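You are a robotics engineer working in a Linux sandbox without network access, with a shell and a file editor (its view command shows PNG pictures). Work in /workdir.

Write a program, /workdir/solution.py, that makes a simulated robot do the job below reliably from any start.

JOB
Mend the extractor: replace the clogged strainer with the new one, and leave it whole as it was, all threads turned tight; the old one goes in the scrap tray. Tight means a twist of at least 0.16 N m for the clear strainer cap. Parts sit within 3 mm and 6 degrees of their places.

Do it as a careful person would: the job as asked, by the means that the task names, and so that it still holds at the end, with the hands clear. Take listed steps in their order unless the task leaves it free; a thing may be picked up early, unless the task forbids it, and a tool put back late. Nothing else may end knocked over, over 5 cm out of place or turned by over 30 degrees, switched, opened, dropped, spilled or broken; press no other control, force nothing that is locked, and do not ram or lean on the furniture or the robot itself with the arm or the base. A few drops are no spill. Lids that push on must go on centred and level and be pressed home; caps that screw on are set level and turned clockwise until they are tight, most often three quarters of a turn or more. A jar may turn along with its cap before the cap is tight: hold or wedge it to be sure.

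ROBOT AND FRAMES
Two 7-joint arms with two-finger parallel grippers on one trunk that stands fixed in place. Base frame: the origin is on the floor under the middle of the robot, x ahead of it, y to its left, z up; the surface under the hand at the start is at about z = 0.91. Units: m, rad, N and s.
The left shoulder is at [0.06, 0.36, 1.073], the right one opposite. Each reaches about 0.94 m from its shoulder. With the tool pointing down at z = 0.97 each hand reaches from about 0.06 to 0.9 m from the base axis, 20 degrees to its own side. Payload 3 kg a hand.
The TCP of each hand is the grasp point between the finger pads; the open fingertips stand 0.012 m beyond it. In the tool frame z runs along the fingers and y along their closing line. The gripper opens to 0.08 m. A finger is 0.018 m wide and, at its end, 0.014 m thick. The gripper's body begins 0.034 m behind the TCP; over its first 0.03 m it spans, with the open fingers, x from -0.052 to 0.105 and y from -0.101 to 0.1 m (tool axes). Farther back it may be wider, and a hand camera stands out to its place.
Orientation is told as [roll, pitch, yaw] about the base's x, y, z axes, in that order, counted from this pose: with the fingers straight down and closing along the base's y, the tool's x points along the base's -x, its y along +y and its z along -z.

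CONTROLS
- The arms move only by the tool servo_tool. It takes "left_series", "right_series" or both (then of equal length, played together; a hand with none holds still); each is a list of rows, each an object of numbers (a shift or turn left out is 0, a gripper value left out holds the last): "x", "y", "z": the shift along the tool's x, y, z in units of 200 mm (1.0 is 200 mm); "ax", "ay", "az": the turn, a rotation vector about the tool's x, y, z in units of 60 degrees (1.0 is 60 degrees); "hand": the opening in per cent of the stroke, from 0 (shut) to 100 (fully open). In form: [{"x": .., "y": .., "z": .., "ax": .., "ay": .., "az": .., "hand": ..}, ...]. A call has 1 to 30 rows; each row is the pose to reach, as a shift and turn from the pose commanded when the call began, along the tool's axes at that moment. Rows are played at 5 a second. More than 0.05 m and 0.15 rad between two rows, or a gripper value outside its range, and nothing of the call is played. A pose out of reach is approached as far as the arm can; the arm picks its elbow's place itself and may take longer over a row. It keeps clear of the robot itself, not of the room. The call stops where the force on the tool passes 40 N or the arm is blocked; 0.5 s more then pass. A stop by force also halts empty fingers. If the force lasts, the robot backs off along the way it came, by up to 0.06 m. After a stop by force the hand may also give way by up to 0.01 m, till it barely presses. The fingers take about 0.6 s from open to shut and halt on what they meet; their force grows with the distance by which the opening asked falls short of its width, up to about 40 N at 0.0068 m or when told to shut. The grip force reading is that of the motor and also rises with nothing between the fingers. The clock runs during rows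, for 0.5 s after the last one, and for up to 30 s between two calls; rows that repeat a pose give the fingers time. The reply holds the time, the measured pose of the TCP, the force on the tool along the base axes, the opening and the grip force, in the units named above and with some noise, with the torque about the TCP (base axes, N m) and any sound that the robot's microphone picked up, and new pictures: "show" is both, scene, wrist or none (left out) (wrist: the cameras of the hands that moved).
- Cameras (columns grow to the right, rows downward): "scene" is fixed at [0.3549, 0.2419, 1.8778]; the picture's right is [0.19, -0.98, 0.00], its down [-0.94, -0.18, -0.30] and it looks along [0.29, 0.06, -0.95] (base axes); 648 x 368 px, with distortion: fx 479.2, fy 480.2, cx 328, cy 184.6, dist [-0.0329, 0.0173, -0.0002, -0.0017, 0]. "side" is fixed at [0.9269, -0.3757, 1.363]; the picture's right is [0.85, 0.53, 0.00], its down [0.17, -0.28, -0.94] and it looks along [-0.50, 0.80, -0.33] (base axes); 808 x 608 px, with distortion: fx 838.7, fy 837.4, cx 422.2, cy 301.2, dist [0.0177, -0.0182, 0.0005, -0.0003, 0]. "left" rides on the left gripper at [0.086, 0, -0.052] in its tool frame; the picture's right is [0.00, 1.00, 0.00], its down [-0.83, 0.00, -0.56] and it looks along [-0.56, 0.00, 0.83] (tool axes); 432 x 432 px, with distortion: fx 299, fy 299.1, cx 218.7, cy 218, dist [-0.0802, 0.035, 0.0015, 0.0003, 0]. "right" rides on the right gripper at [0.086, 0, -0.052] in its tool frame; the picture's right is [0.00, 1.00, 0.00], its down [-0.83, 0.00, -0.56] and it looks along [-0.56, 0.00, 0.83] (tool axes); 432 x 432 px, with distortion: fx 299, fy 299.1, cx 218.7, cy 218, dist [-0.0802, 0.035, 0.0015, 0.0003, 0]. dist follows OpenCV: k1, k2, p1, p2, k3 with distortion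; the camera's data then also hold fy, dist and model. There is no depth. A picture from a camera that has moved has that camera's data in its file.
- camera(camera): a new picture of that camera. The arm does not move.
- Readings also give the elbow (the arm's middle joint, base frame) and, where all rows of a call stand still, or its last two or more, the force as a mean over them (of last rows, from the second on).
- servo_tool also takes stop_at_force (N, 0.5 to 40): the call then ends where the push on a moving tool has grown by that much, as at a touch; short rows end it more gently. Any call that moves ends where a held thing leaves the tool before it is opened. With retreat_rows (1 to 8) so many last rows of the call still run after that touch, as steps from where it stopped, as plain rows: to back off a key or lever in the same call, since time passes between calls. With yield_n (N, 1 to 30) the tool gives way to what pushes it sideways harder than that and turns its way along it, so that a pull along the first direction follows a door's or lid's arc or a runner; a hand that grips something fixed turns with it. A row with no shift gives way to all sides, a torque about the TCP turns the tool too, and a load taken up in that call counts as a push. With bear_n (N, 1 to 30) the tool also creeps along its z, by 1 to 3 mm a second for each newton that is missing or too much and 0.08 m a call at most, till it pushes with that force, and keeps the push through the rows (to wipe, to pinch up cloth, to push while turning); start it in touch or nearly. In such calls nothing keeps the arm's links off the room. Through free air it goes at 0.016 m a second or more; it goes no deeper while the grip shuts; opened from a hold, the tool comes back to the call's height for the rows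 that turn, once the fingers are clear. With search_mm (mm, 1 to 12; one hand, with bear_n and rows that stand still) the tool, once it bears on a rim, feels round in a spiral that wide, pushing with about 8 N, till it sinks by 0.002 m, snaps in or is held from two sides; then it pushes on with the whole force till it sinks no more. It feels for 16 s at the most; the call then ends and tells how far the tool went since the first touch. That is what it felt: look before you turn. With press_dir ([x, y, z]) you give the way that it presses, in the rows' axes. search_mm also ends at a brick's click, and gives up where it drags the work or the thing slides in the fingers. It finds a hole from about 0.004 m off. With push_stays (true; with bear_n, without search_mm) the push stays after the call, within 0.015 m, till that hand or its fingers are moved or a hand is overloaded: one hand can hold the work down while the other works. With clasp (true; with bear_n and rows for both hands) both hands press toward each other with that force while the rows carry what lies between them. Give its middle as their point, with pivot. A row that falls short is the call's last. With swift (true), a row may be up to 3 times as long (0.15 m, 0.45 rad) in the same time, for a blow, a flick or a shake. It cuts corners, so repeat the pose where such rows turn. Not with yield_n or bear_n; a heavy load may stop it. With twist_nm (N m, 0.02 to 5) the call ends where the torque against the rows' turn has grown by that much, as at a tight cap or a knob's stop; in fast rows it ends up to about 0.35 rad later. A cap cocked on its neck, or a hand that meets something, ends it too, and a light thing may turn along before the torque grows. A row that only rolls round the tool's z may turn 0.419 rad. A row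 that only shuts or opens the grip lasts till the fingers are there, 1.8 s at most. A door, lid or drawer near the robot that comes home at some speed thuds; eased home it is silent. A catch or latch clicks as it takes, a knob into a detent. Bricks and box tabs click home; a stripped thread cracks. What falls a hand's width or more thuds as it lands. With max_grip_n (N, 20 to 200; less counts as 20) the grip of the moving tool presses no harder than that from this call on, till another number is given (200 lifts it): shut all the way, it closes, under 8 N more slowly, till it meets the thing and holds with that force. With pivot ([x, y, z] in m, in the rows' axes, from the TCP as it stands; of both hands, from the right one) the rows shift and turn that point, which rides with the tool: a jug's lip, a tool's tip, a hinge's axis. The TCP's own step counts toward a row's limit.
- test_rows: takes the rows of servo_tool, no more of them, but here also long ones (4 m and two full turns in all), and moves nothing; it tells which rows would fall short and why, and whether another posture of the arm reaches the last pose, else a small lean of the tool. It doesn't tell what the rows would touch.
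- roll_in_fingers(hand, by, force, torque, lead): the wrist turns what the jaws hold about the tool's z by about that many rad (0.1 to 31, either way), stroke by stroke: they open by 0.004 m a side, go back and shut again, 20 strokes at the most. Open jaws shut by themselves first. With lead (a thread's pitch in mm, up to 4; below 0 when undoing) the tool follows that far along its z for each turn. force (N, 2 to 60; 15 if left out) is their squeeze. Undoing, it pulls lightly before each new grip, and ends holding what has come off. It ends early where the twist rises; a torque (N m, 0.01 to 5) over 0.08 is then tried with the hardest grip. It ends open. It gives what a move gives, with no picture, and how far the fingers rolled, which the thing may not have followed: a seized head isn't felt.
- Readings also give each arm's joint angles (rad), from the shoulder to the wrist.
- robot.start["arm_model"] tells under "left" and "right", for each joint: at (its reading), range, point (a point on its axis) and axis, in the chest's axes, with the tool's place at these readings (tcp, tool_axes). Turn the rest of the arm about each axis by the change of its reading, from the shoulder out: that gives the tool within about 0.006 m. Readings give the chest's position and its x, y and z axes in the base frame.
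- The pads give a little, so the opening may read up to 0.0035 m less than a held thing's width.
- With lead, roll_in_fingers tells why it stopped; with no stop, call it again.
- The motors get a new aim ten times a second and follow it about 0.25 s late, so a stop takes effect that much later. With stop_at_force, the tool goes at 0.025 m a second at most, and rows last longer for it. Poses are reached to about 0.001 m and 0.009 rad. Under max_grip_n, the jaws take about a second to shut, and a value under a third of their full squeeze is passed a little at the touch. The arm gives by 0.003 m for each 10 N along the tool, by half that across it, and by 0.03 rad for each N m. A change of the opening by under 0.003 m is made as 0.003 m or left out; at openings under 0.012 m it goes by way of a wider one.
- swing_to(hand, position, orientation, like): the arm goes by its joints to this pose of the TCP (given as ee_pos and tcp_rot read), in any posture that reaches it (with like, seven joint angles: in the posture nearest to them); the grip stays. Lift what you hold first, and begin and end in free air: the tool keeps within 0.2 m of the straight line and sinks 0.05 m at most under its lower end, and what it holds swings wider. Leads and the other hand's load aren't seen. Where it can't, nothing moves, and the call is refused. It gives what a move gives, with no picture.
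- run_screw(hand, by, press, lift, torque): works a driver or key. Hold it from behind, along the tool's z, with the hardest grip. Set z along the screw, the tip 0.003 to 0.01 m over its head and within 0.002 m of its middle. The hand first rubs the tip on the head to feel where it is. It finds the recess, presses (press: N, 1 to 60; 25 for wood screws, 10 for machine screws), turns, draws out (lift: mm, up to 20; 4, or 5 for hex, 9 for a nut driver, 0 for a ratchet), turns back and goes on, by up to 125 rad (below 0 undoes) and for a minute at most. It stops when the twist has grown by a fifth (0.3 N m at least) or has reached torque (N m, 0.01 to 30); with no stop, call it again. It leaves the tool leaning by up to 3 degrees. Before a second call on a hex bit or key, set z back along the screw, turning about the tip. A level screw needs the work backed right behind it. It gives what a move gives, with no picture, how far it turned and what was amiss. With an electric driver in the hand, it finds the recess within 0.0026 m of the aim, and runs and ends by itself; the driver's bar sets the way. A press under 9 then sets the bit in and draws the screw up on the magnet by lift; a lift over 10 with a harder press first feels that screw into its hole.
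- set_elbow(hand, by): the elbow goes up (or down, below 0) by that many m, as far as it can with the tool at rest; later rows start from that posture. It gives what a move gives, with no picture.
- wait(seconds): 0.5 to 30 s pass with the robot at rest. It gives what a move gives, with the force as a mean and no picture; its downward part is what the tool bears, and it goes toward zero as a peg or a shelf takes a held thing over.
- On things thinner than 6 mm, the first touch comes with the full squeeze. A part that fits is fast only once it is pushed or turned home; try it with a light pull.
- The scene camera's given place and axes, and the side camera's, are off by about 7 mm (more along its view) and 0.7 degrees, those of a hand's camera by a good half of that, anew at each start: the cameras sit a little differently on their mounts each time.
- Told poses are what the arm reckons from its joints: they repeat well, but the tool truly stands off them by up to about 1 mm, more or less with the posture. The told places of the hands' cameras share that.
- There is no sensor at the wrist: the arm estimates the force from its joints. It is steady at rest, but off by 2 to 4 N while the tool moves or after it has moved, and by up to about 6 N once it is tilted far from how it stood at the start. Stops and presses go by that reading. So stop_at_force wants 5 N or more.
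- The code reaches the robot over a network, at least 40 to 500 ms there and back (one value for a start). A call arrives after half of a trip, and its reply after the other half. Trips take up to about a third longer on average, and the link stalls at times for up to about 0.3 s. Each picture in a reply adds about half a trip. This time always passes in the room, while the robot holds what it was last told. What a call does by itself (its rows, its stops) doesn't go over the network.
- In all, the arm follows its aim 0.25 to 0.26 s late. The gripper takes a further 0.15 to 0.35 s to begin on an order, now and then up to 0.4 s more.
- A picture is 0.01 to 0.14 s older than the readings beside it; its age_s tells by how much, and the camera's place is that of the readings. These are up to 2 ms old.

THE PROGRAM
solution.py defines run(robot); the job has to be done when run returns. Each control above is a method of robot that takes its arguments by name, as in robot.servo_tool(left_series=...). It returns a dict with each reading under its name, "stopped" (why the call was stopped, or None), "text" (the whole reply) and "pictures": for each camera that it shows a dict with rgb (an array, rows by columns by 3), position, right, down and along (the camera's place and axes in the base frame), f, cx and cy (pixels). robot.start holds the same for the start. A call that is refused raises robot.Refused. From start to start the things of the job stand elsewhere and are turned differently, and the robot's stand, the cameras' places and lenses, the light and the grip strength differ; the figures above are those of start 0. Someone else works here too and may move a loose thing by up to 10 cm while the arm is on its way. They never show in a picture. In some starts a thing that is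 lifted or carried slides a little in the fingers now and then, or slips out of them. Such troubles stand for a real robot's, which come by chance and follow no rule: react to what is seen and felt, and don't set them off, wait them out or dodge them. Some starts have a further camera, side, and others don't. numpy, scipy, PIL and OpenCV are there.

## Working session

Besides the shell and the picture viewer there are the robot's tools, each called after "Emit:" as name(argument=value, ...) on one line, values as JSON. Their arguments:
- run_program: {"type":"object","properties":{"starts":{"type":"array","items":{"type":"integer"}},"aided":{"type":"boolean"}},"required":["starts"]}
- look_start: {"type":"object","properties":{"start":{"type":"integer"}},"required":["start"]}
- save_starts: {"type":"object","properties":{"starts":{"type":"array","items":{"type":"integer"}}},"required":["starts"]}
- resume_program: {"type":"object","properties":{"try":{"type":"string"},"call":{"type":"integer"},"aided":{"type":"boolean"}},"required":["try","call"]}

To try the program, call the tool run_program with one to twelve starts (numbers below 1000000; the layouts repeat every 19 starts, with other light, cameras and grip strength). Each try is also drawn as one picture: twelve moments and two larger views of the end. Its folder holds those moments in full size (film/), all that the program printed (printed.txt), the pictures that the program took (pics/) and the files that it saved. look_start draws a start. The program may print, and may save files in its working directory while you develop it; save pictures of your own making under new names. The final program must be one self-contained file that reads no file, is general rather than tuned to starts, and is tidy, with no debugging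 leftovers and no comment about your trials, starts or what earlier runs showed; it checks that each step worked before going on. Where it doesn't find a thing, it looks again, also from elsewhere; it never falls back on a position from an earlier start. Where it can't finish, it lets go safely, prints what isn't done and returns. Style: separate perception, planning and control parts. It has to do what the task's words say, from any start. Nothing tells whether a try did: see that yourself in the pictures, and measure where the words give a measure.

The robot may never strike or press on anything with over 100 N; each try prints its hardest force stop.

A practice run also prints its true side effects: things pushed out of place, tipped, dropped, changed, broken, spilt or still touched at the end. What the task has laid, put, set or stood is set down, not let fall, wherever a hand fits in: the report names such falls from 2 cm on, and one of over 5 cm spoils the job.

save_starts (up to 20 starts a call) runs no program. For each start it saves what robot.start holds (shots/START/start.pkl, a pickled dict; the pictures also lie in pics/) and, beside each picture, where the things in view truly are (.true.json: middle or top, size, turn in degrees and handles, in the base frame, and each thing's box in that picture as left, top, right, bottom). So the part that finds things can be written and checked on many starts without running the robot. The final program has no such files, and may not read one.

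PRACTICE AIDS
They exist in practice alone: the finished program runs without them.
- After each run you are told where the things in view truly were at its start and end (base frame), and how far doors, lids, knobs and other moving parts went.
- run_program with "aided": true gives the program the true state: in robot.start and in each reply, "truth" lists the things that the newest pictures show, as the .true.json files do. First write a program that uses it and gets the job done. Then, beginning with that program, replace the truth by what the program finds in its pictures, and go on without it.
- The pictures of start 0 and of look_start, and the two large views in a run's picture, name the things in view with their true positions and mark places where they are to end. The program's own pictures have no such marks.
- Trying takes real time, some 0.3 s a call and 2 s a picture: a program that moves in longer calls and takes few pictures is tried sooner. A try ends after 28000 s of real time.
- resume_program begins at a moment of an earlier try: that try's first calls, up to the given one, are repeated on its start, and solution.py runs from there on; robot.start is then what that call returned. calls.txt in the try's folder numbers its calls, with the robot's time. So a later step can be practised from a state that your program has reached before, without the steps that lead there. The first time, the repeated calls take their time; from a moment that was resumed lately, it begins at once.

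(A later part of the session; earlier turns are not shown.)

Emit:
run_program(starts=[677,696,661,662,667,668])

```text
start 677: the program ran to its end; ended at 805 s after 369 calls; force stops 0; side effects: none; picture: runs/070_start677/film.png
truly, at the start (base frame, m): strainer middle [0.309, 0.481, 0.938], turned 180.0 degrees; clear strainer cap middle [0.43, 0.492, 1.02], turned -90.0 degrees; clogged strainer middle [0.43, 0.492, 1.013], turned -90.0 degrees; scrap top [0.311, 0.337, 0.914], turned -158.0 degrees; dirty beaker middle [0.58, 0.01, 0.946], turned -30.0 degrees; extractor middle [0.43, 0.535, 0.964], turned -90.0 degrees; scrap tray middle [0.311, 0.337, 0.922], turned -158.0 degrees; medium measuring cylinder middle [0.75, 0.28, 1.01], turned -90.0 degrees
truly, at the end (base frame, m): strainer middle [0.43, 0.491, 1.013], turned 163.0 degrees; clear strainer cap middle [0.43, 0.492, 1.02], turned -41.0 degrees; clogged strainer middle [0.309, 0.338, 0.942], turned -131.0 degrees; scrap top [0.311, 0.337, 0.914], turned -158.0 degrees; extractor middle [0.43, 0.535, 0.964], turned -90.0 degrees; scrap tray middle [0.311, 0.337, 0.922], turned -158.0 degrees; kitchen scale tare button middle [0.714, 0.465, 0.929], slid to -0.0 (shut 0.0, open 0.002); medium measuring cylinder middle [0.75, 0.28, 1.01], turned -90.0 degrees; kitchen scale middle [0.8, 0.52, 0.919], turned -90.0 degrees
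truly, parts that move: kitchen scale tare button slides from 0 (shut) to 2 (open) mm: -0 at the start, -0 to -0 on the way, -0 at the end; middle wide drawer slides from 0 (shut) to 420 (open) mm: 0 at the start, 0 to 0 on the way, 0 at the end; top wide drawer slides from 0 (shut) to 420 (open) mm: 0 at the start, 0 to 0 on the way, 0 at the end
PLAN {2: 0.4} None
Setback: forced drop.
Setback: room had to be made round the new strainer.
Setback: the new strainer has to be taken anew.
The extractor is mended.

start 696: the program ran to its end; ended at 676 s after 348 calls; force stops 0; side effects: ex strainer on the floor; picture: runs/070_start696/film.png
truly, at the start (base frame, m): strainer middle [0.309, 0.481, 0.938], turned 180.0 degrees; clear strainer cap middle [0.43, 0.492, 1.02], turned -90.0 degrees; clogged strainer middle [0.43, 0.492, 1.013], turned -90.0 degrees; scrap top [0.311, 0.337, 0.914], turned -158.0 degrees; dirty beaker middle [0.58, 0.01, 0.946], turned -30.0 degrees; extractor middle [0.43, 0.535, 0.964], turned -90.0 degrees; scrap tray middle [0.311, 0.337, 0.922], turned -158.0 degrees; medium measuring cylinder middle [0.75, 0.28, 1.01], turned -90.0 degrees
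truly, at the end (base frame, m): strainer middle [-0.126, 0.627, 0.014], turned -95.0 degrees; clear strainer cap middle [0.461, 0.365, 0.935], turned -49.0 degrees; clogged strainer middle [0.307, 0.336, 0.942], turned -131.0 degrees; scrap top [0.311, 0.337, 0.914], turned -158.0 degrees; scrap tray middle [0.311, 0.337, 0.922], turned -158.0 degrees; dirty beaker middle [0.58, 0.01, 0.946], turned -30.0 degrees; medium measuring cylinder middle [0.75, 0.28, 1.01], turned -90.0 degrees; extractor middle [0.43, 0.535, 0.964], turned -90.0 degrees; kitchen scale tare button middle [0.714, 0.465, 0.929], slid to -0.0 (shut 0.0, open 0.002)
truly, parts that move: kitchen scale tare button slides from 0 (shut) to 2 (open) mm: -0 at the start, -0 to -0 on the way, -0 at the end; top wide drawer slides from 0 (shut) to 420 (open) mm: 0 at the start, 0 to 0 on the way, 0 at the end
PLAN {2: 0.3} None
Setback: forced drop.
Setback: the new strainer was not found.
Setback: the new strainer was not found.
Setback: the arm stopped: stopped in row 19 (left hand): the arm was blocked; the commanded pose is now the measured one.
Setback: the new strainer was not found.
Not done: putting the new strainer in; screwing the cap on.

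start 661: the program ran to its end; ended at 654 s after 366 calls; force stops 0; side effects: none; picture: runs/070_start661/film.png
truly, at the start (base frame, m): strainer middle [0.615, 0.213, 0.938], turned 26.0 degrees; clear strainer cap middle [0.63, 0.392, 1.02], turned -90.0 degrees; clogged strainer middle [0.63, 0.392, 1.013], turned -90.0 degrees; scrap top [0.506, 0.198, 0.914], turned 84.0 degrees; scrap tray middle [0.506, 0.198, 0.922], turned 84.0 degrees; dirty beaker middle [0.78, -0.09, 0.946], turned -30.0 degrees
truly, at the end (base frame, m): strainer middle [0.63, 0.393, 1.013], turned -45.0 degrees; clear strainer cap middle [0.63, 0.392, 1.02], turned -12.0 degrees; clogged strainer middle [0.502, 0.198, 0.942], turned -131.0 degrees; scrap top [0.506, 0.198, 0.914], turned 84.0 degrees; extractor middle [0.63, 0.435, 0.964], turned -90.0 degrees; scrap tray middle [0.506, 0.198, 0.922], turned 84.0 degrees; medium measuring cylinder middle [0.95, 0.18, 1.01], turned -90.0 degrees; top wide drawer middle [0.672, 0.225, 0.752], slid to 0.0 (shut 0.0, open 0.42); kitchen scale middle [1.0, 0.42, 0.919], turned -90.0 degrees
truly, parts that move: kitchen scale tare button slides from 0 (shut) to 2 (open) mm: -0 at the start, -0 to -0 on the way, -0 at the end; middle wide drawer slides from 0 (shut) to 420 (open) mm: 0 at the start, 0 to 0 on the way, 0 at the end; top wide drawer slides from 0 (shut) to 420 (open) mm: 0 at the start, 0 to 0 on the way, 0 at the end
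PLAN {2: 0.3} None
Setback: forced drop.
Setback: the cap is not where it was.
The extractor is mended.

start 662: the program ran to its end; ended at 555 s after 300 calls; force stops 0; side effects: none; picture: runs/070_start662/film.png
truly, at the start (base frame, m): strainer middle [0.611, 0.323, 0.938], turned 108.0 degrees; clear strainer cap middle [0.73, 0.392, 1.02], turned -90.0 degrees; clogged strainer middle [0.73, 0.392, 1.013], turned -90.0 degrees; scrap top [0.716, 0.255, 0.914], turned 116.0 degrees
truly, at the end (base frame, m): strainer middle [0.728, 0.393, 1.013], turned 85.0 degrees; clear strainer cap middle [0.729, 0.392, 1.02], turned -18.0 degrees; clogged strainer middle [0.715, 0.255, 0.942], turned -134.0 degrees; scrap top [0.716, 0.254, 0.914], turned 116.0 degrees; extractor middle [0.729, 0.435, 0.964], turned -91.0 degrees; scrap tray middle [0.716, 0.254, 0.922], turned 116.0 degrees; kitchen scale tare button middle [1.014, 0.365, 0.929], slid to -0.0 (shut 0.0, open 0.002); medium measuring cylinder middle [1.05, 0.18, 1.01], turned -90.0 degrees; top wide drawer middle [0.771, 0.225, 0.752], slid to 0.0 (shut 0.0, open 0.42); kitchen scale middle [1.1, 0.42, 0.919], turned -90.0 degrees
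truly, parts that move: kitchen scale tare button slides from 0 (shut) to 2 (open) mm: -0 at the start, -0 to -0 on the way, -0 at the end; top wide drawer slides from 0 (shut) to 420 (open) mm: 0 at the start, 0 to 0 on the way, 0 at the end; middle wide drawer slides from 0 (shut) to 420 (open) mm: 0 at the start, 0 to 0 on the way, 0 at the end
PLAN {1: 0.5} None
Setback: forced drop.
The extractor is mended.

start 667: the program ran to its end; ended at 925 s after 485 calls; force stops 0; side effects: none; picture: runs/070_start667/film.png
truly, at the start (base frame, m): strainer middle [0.482, 0.391, 0.938], turned -5.0 degrees; clear strainer cap middle [0.63, 0.392, 1.02], turned -90.0 degrees; clogged strainer middle [0.63, 0.392, 1.013], turned -90.0 degrees; scrap top [0.645, 0.255, 0.914], turned -90.0 degrees; scrap tray middle [0.645, 0.255, 0.922], turned -90.0 degrees; dirty beaker middle [0.78, -0.09, 0.946], turned -30.0 degrees
truly, at the end (base frame, m): strainer middle [0.523, 0.343, 0.924], turned 4.0 degrees; clear strainer cap middle [0.522, 0.283, 0.935], turned -113.0 degrees; clogged strainer middle [0.642, 0.252, 0.942], turned -56.0 degrees; scrap top [0.645, 0.255, 0.914], turned -90.0 degrees; extractor middle [0.63, 0.435, 0.964], turned -90.0 degrees; scrap tray middle [0.645, 0.255, 0.922], turned -90.0 degrees; top wide drawer middle [0.672, 0.225, 0.752], slid to 0.0 (shut 0.0, open 0.42)
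truly, parts that move: kitchen scale tare button slides from 0 (shut) to 2 (open) mm: -0 at the start, -0 to -0 on the way, -0 at the end; top wide drawer slides from 0 (shut) to 420 (open) mm: 0 at the start, 0 to 0 on the way, 0 at the end; middle wide drawer slides from 0 (shut) to 420 (open) mm: 0 at the start, 0 to 0 on the way, 0 at the end
PLAN {1: 0.15} None
Setback: the arm stopped: stopped in row 2 (left hand): the held thing left the tool; the commanded pose is now the measured one.
Setback: forced drop.
Setback: the arm stopped: stopped in row 5 (left hand): the held thing left the tool; the commanded pose is now the measured one.
Setback: the new strainer is not where it was.
Setback: the new strainer is not where it was.
Setback: the new strainer is not where it was.
Setback: the new strainer is not where it was.
Setback: the new strainer is not where it was.
Setback: the new strainer is not where it was.
Setback: the new strainer is not where it was.
Setback: the new strainer is not where it was.
Setback: the new strainer is not where it was.
Setback: the new strainer is not where it was.
Setback: the new strainer is not where it was.
Not done: putting the new strainer in; screwing the cap on.

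start 668: the program ran to its end; ended at 543 s after 266 calls; force stops 0; side effects: none; picture: runs/070_start668/film.png
truly, at the start (base frame, m): strainer middle [0.701, 0.129, 0.938], turned -168.0 degrees; clear strainer cap middle [0.78, 0.392, 1.02], turned -90.0 degrees; clogged strainer middle [0.78, 0.392, 1.013], turned -90.0 degrees; scrap top [0.772, 0.262, 0.914], turned 141.0 degrees
truly, at the end (base frame, m): strainer middle [0.781, 0.391, 1.013], turned -174.0 degrees; clear strainer cap middle [0.78, 0.392, 1.02], turned -38.0 degrees; clogged strainer middle [0.772, 0.259, 0.942], turned -85.0 degrees; scrap top [0.772, 0.262, 0.914], turned 141.0 degrees; extractor middle [0.78, 0.435, 0.964], turned -90.0 degrees; scrap tray middle [0.772, 0.262, 0.922], turned 141.0 degrees; kitchen scale tare button middle [1.064, 0.365, 0.929], slid to -0.0 (shut 0.0, open 0.002); medium measuring cylinder middle [1.1, 0.18, 1.01], turned -90.0 degrees; top wide drawer middle [0.822, 0.225, 0.752], slid to 0.0 (shut 0.0, open 0.42); kitchen scale middle [1.15, 0.42, 0.919], turned -90.0 degrees
truly, parts that move: kitchen scale tare button slides from 0 (shut) to 2 (open) mm: -0 at the start, -0 to -0 on the way, -0 at the end; top wide drawer slides from 0 (shut) to 420 (open) mm: 0 at the start, 0 to 0 on the way, 0 at the end; middle wide drawer slides from 0 (shut) to 420 (open) mm: 0 at the start, 0 to 0 on the way, 0 at the end
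PLAN {2: 0.2} None
Setback: forced drop.
The extractor is mended.
```

```bash
cd /workdir; sed -n '/grip new/,$p' runs/070_start667/log.txt | grep -v -E "find_tray|find_extr|unwind|recover" | cut -c1-175 | head -24; echo; grep -B4 -A3 "arm was blocked" runs/070_start696/log.txt | cut -c1-200; grep -h elbow-wall runs/070_*/log.txt; sed -n '8,56p' src/p4_find.py
```

```text
 383.4 grip new strainer -> None | P([0.4832 0.3911 0.9545] y0.20 p-0.00) w 0.0268 F [ 0.7 -2.1  0.5] Tz 0.00 hold 0.0005 0.0169 -0.001 foot -0.0001 (2s)
 387.0 lift  -> None | P([0.4834 0.3907 0.988 ] y0.20 p-0.00) w 0.0268 F [-0.1 -1.8 -0.2] Tz -0.08 hold 0.0005 0.0169 -0.001 foot 0.0334 (3s)
 390.1   stop stopped in row 5 (left hand): the held thing left the tool; the commanded pose is now the measured one [] P([0.5212 0.3915 1.0161] y0.20 p-0.00) [ 0.2 -0.7 -0.2]
 413.9 search_part new strainer -> [2: S(0.74 [0.5225 0.3425 0.923 ] tilt 90 az -86) S(0.70 [0.5226 0.3424 0.9232] tilt 92 az 93)]  (12s)
 413.9 first_reached  -> None | P([0.4854 0.2993 1.0668] y1.20 p-0.25) w 0.0800 F [0.1 0.  1.1] Tz 0.08  (0s)
 413.9 first_reached  -> None | P([0.4854 0.2993 1.0668] y1.20 p-0.25) w 0.0800 F [0.1 0.  1.1] Tz 0.08  (0s)
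 413.9 first_reached  -> None | P([0.4854 0.2993 1.0668] y1.20 p-0.25) w 0.0800 F [0.1 0.  1.1] Tz 0.08  (0s)
 413.9 first_reached  -> None | P([0.4854 0.2993 1.0668] y1.20 p-0.25) w 0.0800 F [0.1 0.  1.1] Tz 0.08  (0s)
 413.9 first_reached  -> None | P([0.4854 0.2993 1.0668] y1.20 p-0.25) w 0.0800 F [0.1 0.  1.1] Tz 0.08  (0s)
 413.9 first_reached  -> None | P([0.4854 0.2993 1.0668] y1.20 p-0.25) w 0.0800 F [0.1 0.  1.1] Tz 0.08  (0s)
 413.9 first_reached  -> P([0.5236 0.3265 0.927 ] y1.33 p0.00) | P([0.4854 0.2993 1.0668] y1.20 p-0.25) w 0.0800 F [0.1 0.  1.1] Tz 0.08  (6s)
 413.9 free_spots new strainer -> [8: [0.5062 0.4839] [0.6502 0.1199]]  (0s)
 430.1 fit_near new strainer -> S(0.64 [0.5227 0.3424 0.9231] tilt 90 az -86)  (0s)
 432.1 fit_near new strainer -> S(0.51 [0.5227 0.3423 0.9231] tilt 90 az -86)  (0s)
 440.4 fit_near new strainer -> S(0.18 [0.5228 0.3438 0.9226] tilt 90 az -86)  (0s)
 463.1 search_part new strainer -> [2: S(0.71 [0.5225 0.3421 0.9231] tilt 90 az -86) S(0.67 [0.5226 0.342  0.9231] tilt 90 az 94)]  (12s)
 463.1 first_reached  -> None | P([0.4754 0.2202 1.0387] y1.20 p-0.50) w 0.0800 F [-0.7 -0.2  0.6] Tz 0.06  (0s)
 463.1 first_reached  -> None | P([0.4754 0.2202 1.0387] y1.20 p-0.50) w 0.0800 F [-0.7 -0.2  0.6] Tz 0.06  (0s)
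 463.1 first_reached  -> None | P([0.4754 0.2202 1.0387] y1.20 p-0.50) w 0.0800 F [-0.7 -0.2  0.6] Tz 0.06  (0s)
 463.1 first_reached  -> None | P([0.4754 0.2202 1.0387] y1.20 p-0.50) w 0.0800 F [-0.7 -0.2  0.6] Tz 0.06  (0s)
 463.1 first_reached  -> None | P([0.4754 0.2202 1.0387] y1.20 p-0.50) w 0.0800 F [-0.7 -0.2  0.6] Tz 0.06  (0s)
 463.1 first_reached  -> None | P([0.4754 0.2202 1.0387] y1.20 p-0.50) w 0.0800 F [-0.7 -0.2  0.6] Tz 0.06  (0s)
 463.1 first_reached  -> P([0.5236 0.3262 0.9271] y1.33 p0.00) | P([0.4754 0.2202 1.0387] y1.20 p-0.50) w 0.0800 F [-0.7 -0.2  0.6] Tz 0.06  (5s)
 463.1 free_spots new strainer -> [8: [0.5062 0.4839] [0.6502 0.1199]]  (0s)

 508.8 search_part new strainer -> [6: S(0.57 [0.7567 0.2816 0.9376] tilt 0 az 125) S(0.54 [0.8398 0.2904 0.9372] tilt 0 az -41)]  (3s)
 514.0 recover  -> None | P([0.4509 0.2422 1.1904] y0.00 p-0.10) w 0.0799 F [-2.6  1.2 -0.4] Tz 0.05  (2s)
 517.1 find_extractor  -> Footprint(xy=array([0.429 , 0.4947]), yaw=np.float64(1.627))  (0s)
 517.1 find_tray  -> Footprint(xy=array([0.3105, 0.3358]), yaw=np.float64(0.373))  (0s)
 522.9   stop stopped in row 19 (left hand): the arm was blocked; the commanded pose is now the measured one [] P([0.3277 0.4691 1.1534] y-1.60 p0.20) [-0.1 -0.2  1.8]
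 524.9 recover  -> None | P([0.3277 0.4692 1.1533] y-1.60 p0.20) w 0.0799 F [ 0.  -0.3  1.7] Tz 0.09  (1s)
 526.9   unwind [ 0.66 -1.17 -0.57  2.59 -0.71  1.72 -1.25] -> [ 0.31 -1.02 -0.39  2.62 -0.52  1.53 -1.46] P([0.3277 0.4692 1.1533] y-1.60 p0.20) None
 528.2   unwind [ 0.31 -1.02 -0.39  2.62 -0.52  1.53 -1.46] -> [-0.11 -0.94 -0.11  2.64 -0.29  1.4  -1.73] P([0.328  0.4687 1.1531] y-1.59 p0.20) None
 653.8 elbow-wall, j1, j3, j7: min [-0.2324 -0.463  -0.197  -1.59  ] max [-0.1658  0.166   0.464   1.784 ]
 554.5 elbow-wall, j1, j3, j7: min [-0.2466 -0.489  -0.314  -1.997 ] max [-0.1418  0.213   0.531   1.915 ]
 924.7 elbow-wall, j1, j3, j7: min [-0.2569 -0.243  -0.297  -1.857 ] max [-0.182  0.41   0.661  1.887]
 543.4 elbow-wall, j1, j3, j7: min [-0.2467 -0.414  -0.367  -1.496 ] max [-0.1385  0.239   0.522   1.703 ]
 804.4 elbow-wall, j1, j3, j7: min [-0.6147 -1.703  -0.122  -3.023 ] max [-0.1795 -0.211   1.101   1.915 ]
 676.2 elbow-wall, j1, j3, j7: min [-0.6134 -1.55   -0.567  -2.896 ] max [-0.1023  0.658   1.115   1.346 ]
FULL_FREEDOM = np.array([0.003, 0.003, 0.003, 0.1, 0.1, 0.1])


@dataclass
class Sighting:
    score: float
    placement: Placement

    @property
    def likely(self):
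        return self.score > MIN_PART_SCORE


def head_tint(view, part, placement):
    """The colour ratios of the part's head, on the side that faces the camera."""
    toward = view.position - placement.centre
    front = unit(toward - (toward @ placement.axis) * placement.axis)
    angles, heights = lattice(span(0.6, 0.15), part.height / 2 - 0.005 + span(0.002, 0.001)).T[..., None]
    radial = np.cos(angles) * front + np.sin(angles) * np.cross(placement.axis, front)
    pixels = view.project(placement.centre + heights * placement.axis + 0.9 * part.radius * radial)
    return -np.diff(np.log(np.median(sample(view.rgb, pixels), axis=0) + 5))


def sighting_at(views, part, centre, axis):
    placement = Placement(centre, axis)
    if part.tint and all(np.abs(head_tint(view, part, placement) - part.tint).max() > 0.19 for view in views):
        return Sighting(0.0, placement)
    return Sighting(score_poses(views, part, centre[None], axis[None], n=FINE)[0], placement)


def fit_part(views, part, centres, axes, freedom, frame=np.eye(3)):
    """Refines the best of the given poses. `freedom` tells how far it may shift and turn in the frame's axes."""
    best = score_poses(views, part, centres, axes, blur=2.0).argmax()

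    def pose_of(x):
        return centres[best] + frame @ x[:3], Rotation.from_rotvec(frame @ x[3:]).apply(axes[best])

    return sighting_at(views, part, *refine_pose(views, part, pose_of, freedom))


def fit_near(views, part, placement, reach=0.012, rise=0.0):
    """A part near a placement, whose height is known to within `rise`."""
    centres = placement.centre + lattice(span(reach, 0.002), span(reach, 0.002), span(rise, 0.003))
    return fit_part(views, part, centres, np.tile(placement.axis, (len(centres), 1)),
                    LEVEL_FREEDOM + [0, 0, rise, 0, 0, 0])


def fit_freely(views, part, placement):
    """A part near a placement that may have settled at another height or tilt. It takes several views."""
```

```bash
cd /workdir; ls; wc -l src/*.py
```

```text
build.py
dev
log.txt
mont.py
mont2.py
mt.py
pics
runs
shots
solution.py
src
start0
summ.py
v
  187 src/p0_head.py
   73 src/p1_view.py
  158 src/p2_outline.py
  129 src/p3_scene.py
  159 src/p4_find.py
   66 src/p5_calibrate.py
  364 src/p6_plan.py
  133 src/p7_arm.py
  257 src/p8_hand.py
  325 src/p9_job.py
 1851 total
```

```bash
cd /workdir; cat src/p9_job.py
```

```text
# ---------------------------------------------------------------------------------------------------------
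# The job
# ---------------------------------------------------------------------------------------------------------

class Scout:
    """Takes pictures and keeps the scene up to date."""

    def __init__(self, robot, hand):
        self.robot, self.hand, self.arm, self.scene = robot, hand, hand.arm, hand.scene

    def look_from(self, pose):
        self.hand.travel(pose, None if self.hand.part else FULL_OPENING)
        return self.arm.look()

    def views_from(self, poses):
        return (self.look_from(pose) for pose in poses if self.arm.reaches(self.hand.route_to(pose)))

    def look_round(self, target):
        return list(self.views_from(viewpoints_round(self.scene, target)))

    def overviews(self):
        return self.views_from(overview_poses(self.scene))

    def scene_view(self):
        return View(self.robot.camera(camera="scene")["pictures"]["scene"])

    def spot_extractor(self):
        """Finds the extractor roughly, first from afar and then from nearer."""
        views = chain([self.scene_view()], self.views_from(SCOUTING_POSES))
        found = next(filter(None, (find_extractor(view, self.scene.counter) for view in views)), None)
        if found:
            self.scene.wall = found.xy[1] + WALL_DISTANCE
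            view = self.look_from(viewpoint(at_height(found.xy, self.scene.counter + DECK), 0.27, 0.0, 0.15))
            found = find_extractor(view, self.scene.counter)
        if not found:
            raise Setback("the extractor was not found")
        return found.xy

    def survey(self):
        """Calibrates the hand's camera on the closed extractor, and finds the things of the job."""
        scene = self.scene
        neck = self.spot_extractor()
        views = [self.look_from(pose.shifted(at_height(neck, scene.counter))) for pose in CALIBRATION_POSES]
        mount_error, closed = calibrate_mount(views, neck, scene.counter)
        if closed.score < 0.65:
            raise Setback("the cap was not seen well enough")
        self.arm.mount_error = mount_error
        neck, scene.counter = closed.placement.centre[:2], closed.placement.centre[2] - CLOSED.height / 2 - DECK
        scene.extractor, scene.wall = turn_extractor(views, neck, scene.counter), neck[1] + WALL_DISTANCE
        scene.parts = {CAP: scene.on_neck(CAP, CAP_SEAT), OLD: scene.on_neck(OLD, DECK)}
        scene.lost = {NEW: at_height(neck, scene.counter)}
        views = list(islice(self.overviews(), 2))
        self.locate_tray(*views)
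        sightings = chain.from_iterable(search_part([view], NEW, scene, neck, 0.42, upright=True) for view in views)
        clear = next((sighting for sighting in sightings if sighting.score > MIN_CLEAR_SCORE), None)
        if clear:
            scene.note(NEW, clear.placement)
        else:
            self.find(NEW)
        scene.bare = bare_counter(views, neck, scene.counter)

    def locate_tray(self, *views):
        """Finds the tray, in these views if they show it. Gives how far it is from where it was thought to be."""
        views = chain(views, self.overviews())
        found = next(filter(None, (find_tray(view, self.scene.counter) for view in views)), None)
        if not found:
            raise Setback("the scrap tray was not found")
        before, self.scene.tray = self.scene.tray or found, found
        return np.linalg.norm(found.xy - before.xy)

    def locate_extractor(self):
        for view in self.overviews():
            found = find_extractor(view, self.scene.counter)
            if found:
                self.scene.move_extractor(found)
                flange = self.scene.on_neck(FLANGE, DECK)
                views = self.look_round(flange.centre)
                sighting = fit_near(views, FLANGE, flange, reach=0.024) if views else None
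                if sighting and sighting.likely:
                    self.scene.move_extractor(turn_extractor(views, sighting.placement.centre[:2], self.scene.counter))
                    return
        raise Setback("the extractor was not found")

    def check_neck(self, view):
        """Measures the neck's place anew. A held cap hides much of it, so then small changes don't count."""
        sighting = fit_near([view], FLANGE, self.scene.on_neck(FLANGE, DECK))
        if not sighting.likely:
            self.locate_extractor()
            raise Setback("the extractor was not where it had been")
        if self.hand.part is not CAP or self.scene.off_neck(sighting.placement) > 0.0035:
            self.scene.move_extractor(replace(self.scene.extractor, xy=sighting.placement.centre[:2]))

    def confirm(self, part, view):
        """Checks that a part is where it is thought to be. Gives the small shift that was found."""
        expected = self.scene.parts[part]
        sighting = fit_near([view], part, expected)
        if not sighting.likely:
            self.scene.lose_track(part)
            raise Setback(f"the {part.name} is not where it was")
        self.scene.parts[part] = sighting.placement
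        return sighting.placement.centre - expected.centre

    def check_cap_seated(self):
        seated = self.scene.on_neck(CAP, CAP_SEAT)
        views = self.look_round(seated.centre)
        sighting = fit_freely(views, CAP, seated) if views else Sighting(0.0, seated)
        height = sighting.placement.centre[2] - seated.centre[2]
        if not sighting.likely or height > 0.002 or sighting.placement.tilt > 0.1:
            raise Setback("the cap is not down on its seat")

    def inspect(self, part, around):
        """Looks for a part near a place from three sides. Tells whether it is there."""
        for _ in range(2):
            views = self.look_round(at_height(around[:2], self.scene.level(around[:2]) + part.radius))
            sightings = search_part(views, part, self.scene, around, 0.11)
            if not sightings:
                return False
            placement = sightings[0].placement
            if np.linalg.norm(placement.centre[:2] - around[:2]) < 0.05:
                self.scene.note(part, placement)
                return True
            around = placement.centre
        return False

    def find(self, part):
        """Looks for a part where it was last seen, then wherever an overview suggests it."""
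        scene, tried = self.scene, []
        for view in self.overviews():
            extractor = find_extractor(view, scene.counter) if not tried else None
            if extractor and np.linalg.norm(extractor.xy - scene.extractor.xy) > 0.015:
                self.locate_extractor()
            scene.tray = find_tray(view, scene.counter) or scene.tray
            for lead in self.leads(part, view):
                if all(np.linalg.norm(lead[:2] - other[:2]) > 0.04 for other in tried):
                    tried.append(lead)
                    if self.inspect(part, lead):
                        return
        raise Missing(f"the {part.name} was not found")

    def leads(self, part, view):
        yield self.scene.lost[part]
        sightings = search_part([view], part, self.scene, self.scene.extractor.xy - [0, 0.15], 0.42)
        places = (sighting.placement.centre for sighting in sightings)
        yield from islice((place for place in places if self.scene.may_hold_part(place[:2])), 3)


class Job:
    """The steps of the repair. Each can be begun again after a setback."""

    def __init__(self, robot):
        self.scene, self.arm, self.other_arm = Scene(), Arm(robot, "left"), Arm(robot, "right")
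        self.hand = Hand(self.arm, self.scene)
        self.scout = Scout(robot, self.hand)

    def choose_grasp(self, options):
        """The best pose that the arm reaches and its opening, or None."""
        for poses, opening in options:
            goal = self.hand.first_reached(poses)
            if goal:
                return goal, opening
        return None

    def reach_round(self, part, goal, opening):
        """Brings the open fingers round a part, looking on the way whether it is still there."""
        for height in (0.075, APPROACH):
            self.hand.travel(goal.shifted(height * UP), opening)
            goal = goal.shifted(self.scout.confirm(part, self.arm.look()))
        self.arm.settle(goal.shifted(APPROACH * UP))
        if self.arm.feel_toward(goal, force=8):
            self.scene.lose_track(part)
            raise Setback(f"something is in the way at the {part.name}")
        self.arm.settle(goal)
        expected = self.scene.parts[part]
        if np.linalg.norm(self.scout.confirm(part, self.arm.look())) > 0.006:
            raise Setback(f"the {part.name} has moved")
        self.scene.parts[part] = expected

    def make_room(self, part):
        """Takes a part that lies near something in any way and lays it down in the open, or moves the cap from it."""
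        scene, placement = self.scene, self.scene.parts[part]
        grasp = self.choose_grasp(makeshift_grasps(scene, part)) if abs(placement.axis[2]) < 0.25 else None
        goals = clear_poses(scene, part, grasp[0]) if grasp else []
        if goals:
            self.reach_round(part, *grasp)
            self.hand.shift(part, goals[0])
        elif part is not CAP and np.linalg.norm(scene.parts[CAP].centre - placement.centre) < 0.14:
            self.take(CAP)
            self.set_down([xy for xy in free_spots(scene, CAP) if np.linalg.norm(xy - placement.centre[:2]) > 0.15])
        else:
            scene.lose_track(part)
            raise OutOfGrasp(f"the fingers can't get round the {part.name}")

    def take(self, part):
        if self.hand.part is part:
            return
        self.put_aside()
        for lost in list(self.scene.lost):
            self.scout.find(lost)
        grasp = self.choose_grasp(grasps(self.scene, part))
        if not grasp:
            self.make_room(part)
            raise Setback(f"room had to be made round the {part.name}")
        self.reach_round(part, *grasp)
        self.hand.grip(part)
        self.scene.taken.append(self.hand.load.axis)
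        if self.hand.on_thread:
            self.hand.unscrew()
        self.hand.lift()

    def choose_set_down(self, spots):
        goal = self.hand.first_reached(set_down_poses(self.scene, self.hand.part, self.hand.hold, spots))
        if not goal:
            raise Setback(f"there is no room to set the {self.hand.part.name} down")
        return goal

    def set_down(self, spots):
        """Sets the held part down on one of the spots. Gives a view of it."""
        part = self.hand.part
        if self.hand.lower(self.choose_set_down(spots)) > SLIDE:
            xy, room = self.scene.bare
            self.scene.bare = xy, np.minimum(room, np.linalg.norm(xy - self.hand.load.centre[:2], axis=1) - 0.03)
            raise Setback(f"something is under the {part.name}")
        self.hand.release()
        self.scene.parts[part] = settled(self.scene, part, self.scene.parts[part])
        view = self.arm.look()
        self.scout.confirm(part, view)
        return view

    def put_aside(self):
        if self.hand.part:
            self.set_down(free_spots(self.scene, self.hand.part))

    def bring_over_neck(self, part, foot, yaw):
        """Takes a part and holds it over the neck. Gives the pose that puts its foot at that height there."""
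        self.take(part)
        if self.hand.holds_straight:
            self.hand.travel(self.hand.hold.pose_for(self.scene.on_neck(part, foot + 0.06).centre, yaw))
            self.scout.check_neck(self.hand.check_hold())
        if not self.hand.holds_straight:
            self.put_aside()
            self.scene.lose_track(part)
            raise Setback(f"the {part.name} has to be taken anew")
        return self.hand.hold.pose_for(self.scene.on_neck(part, foot).centre, yaw)

    def take_cap_off(self):
        self.take(CAP)
        self.put_aside()

    def discard_old_strainer(self):
        try:
            self.take(OLD)
        except OutOfGrasp:
            if not self.scene.in_tray(self.scene.lost[OLD][:2]):
                raise
            del self.scene.lost[OLD]
            return
        for _ in range(3):
            self.hand.travel(self.choose_set_down([self.scene.tray.xy]).shifted(0.044 * UP))
            if self.scout.locate_tray(self.hand.check_hold()) < 0.02:
                break
        self.scout.locate_tray(self.set_down([self.scene.tray.xy]))
        if not self.scene.in_tray(self.scene.parts[OLD].centre[:2]):
            raise Setback("the clogged strainer is not in the tray")

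    def insert_new_strainer(self):
        if self.hand.lower(self.bring_over_neck(NEW, DECK, EASY_YAW)) > 0.004:
            self.hand.feel_for_opening()
            self.arm.feel_toward(self.arm.pose.shifted((DECK - 0.005 - self.hand.foot_height) * UP))
        if self.hand.foot_height > DECK + 0.005:
            raise Setback("the new strainer did not go into the neck")
        self.hand.release()
        self.scene.parts[NEW] = self.scene.on_neck(NEW, DECK)
        if np.linalg.norm(self.scout.confirm(NEW, self.arm.look())) > 0.004:
            raise Setback("the new strainer is not seated")

    def screw_cap_on(self):
        if self.hand.lower(self.bring_over_neck(CAP, CAP_SEAT + THREAD_START, STROKE[1])) > 0.004:
            self.hand.feel_for_opening()
        self.hand.start_thread()
        self.hand.tighten()
        self.hand.release()
        self.scout.check_cap_seated()

    def prepare(self):
        self.other_arm.move([RIGHT_HAND_ASIDE])
        self.scout.survey()

    def withdraw(self):
        if self.hand.part:
            self.hand.let_go_below()
        self.hand.rise_clear()

    def recover(self, setback):
        self.hand.recover()
        if isinstance(setback, Bump) and self.scene.extractor:
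            with suppress(Setback):
                self.hand.rise_clear()
                self.scout.locate_extractor()

    def persist(self, step, patience):
        """Tells whether the step could be done."""
        while patience > 0:
            try:
                step()
                return True
            except Setback as setback:
                print(f"Setback: {setback}.")
                patience -= setback.weight
                self.recover(setback)
        return False

    def run(self):
        steps = [("finding the things", self.prepare, 3), ("taking the cap off", self.take_cap_off, 10),
                 ("putting the clogged strainer in the tray", self.discard_old_strainer, 10),
                 ("putting the new strainer in", self.insert_new_strainer, 12),
                 ("screwing the cap on", self.screw_cap_on, 12)]
        while steps and self.persist(*steps[0][1:]):
            steps.pop(0)
        self.persist(self.put_aside, 3)
        self.persist(self.withdraw, 3)
        print("Not done: " + "; ".join(step[0] for step in steps) + "." if steps else "The extractor is mended.")


def run(robot):
    Job(robot).run()
```

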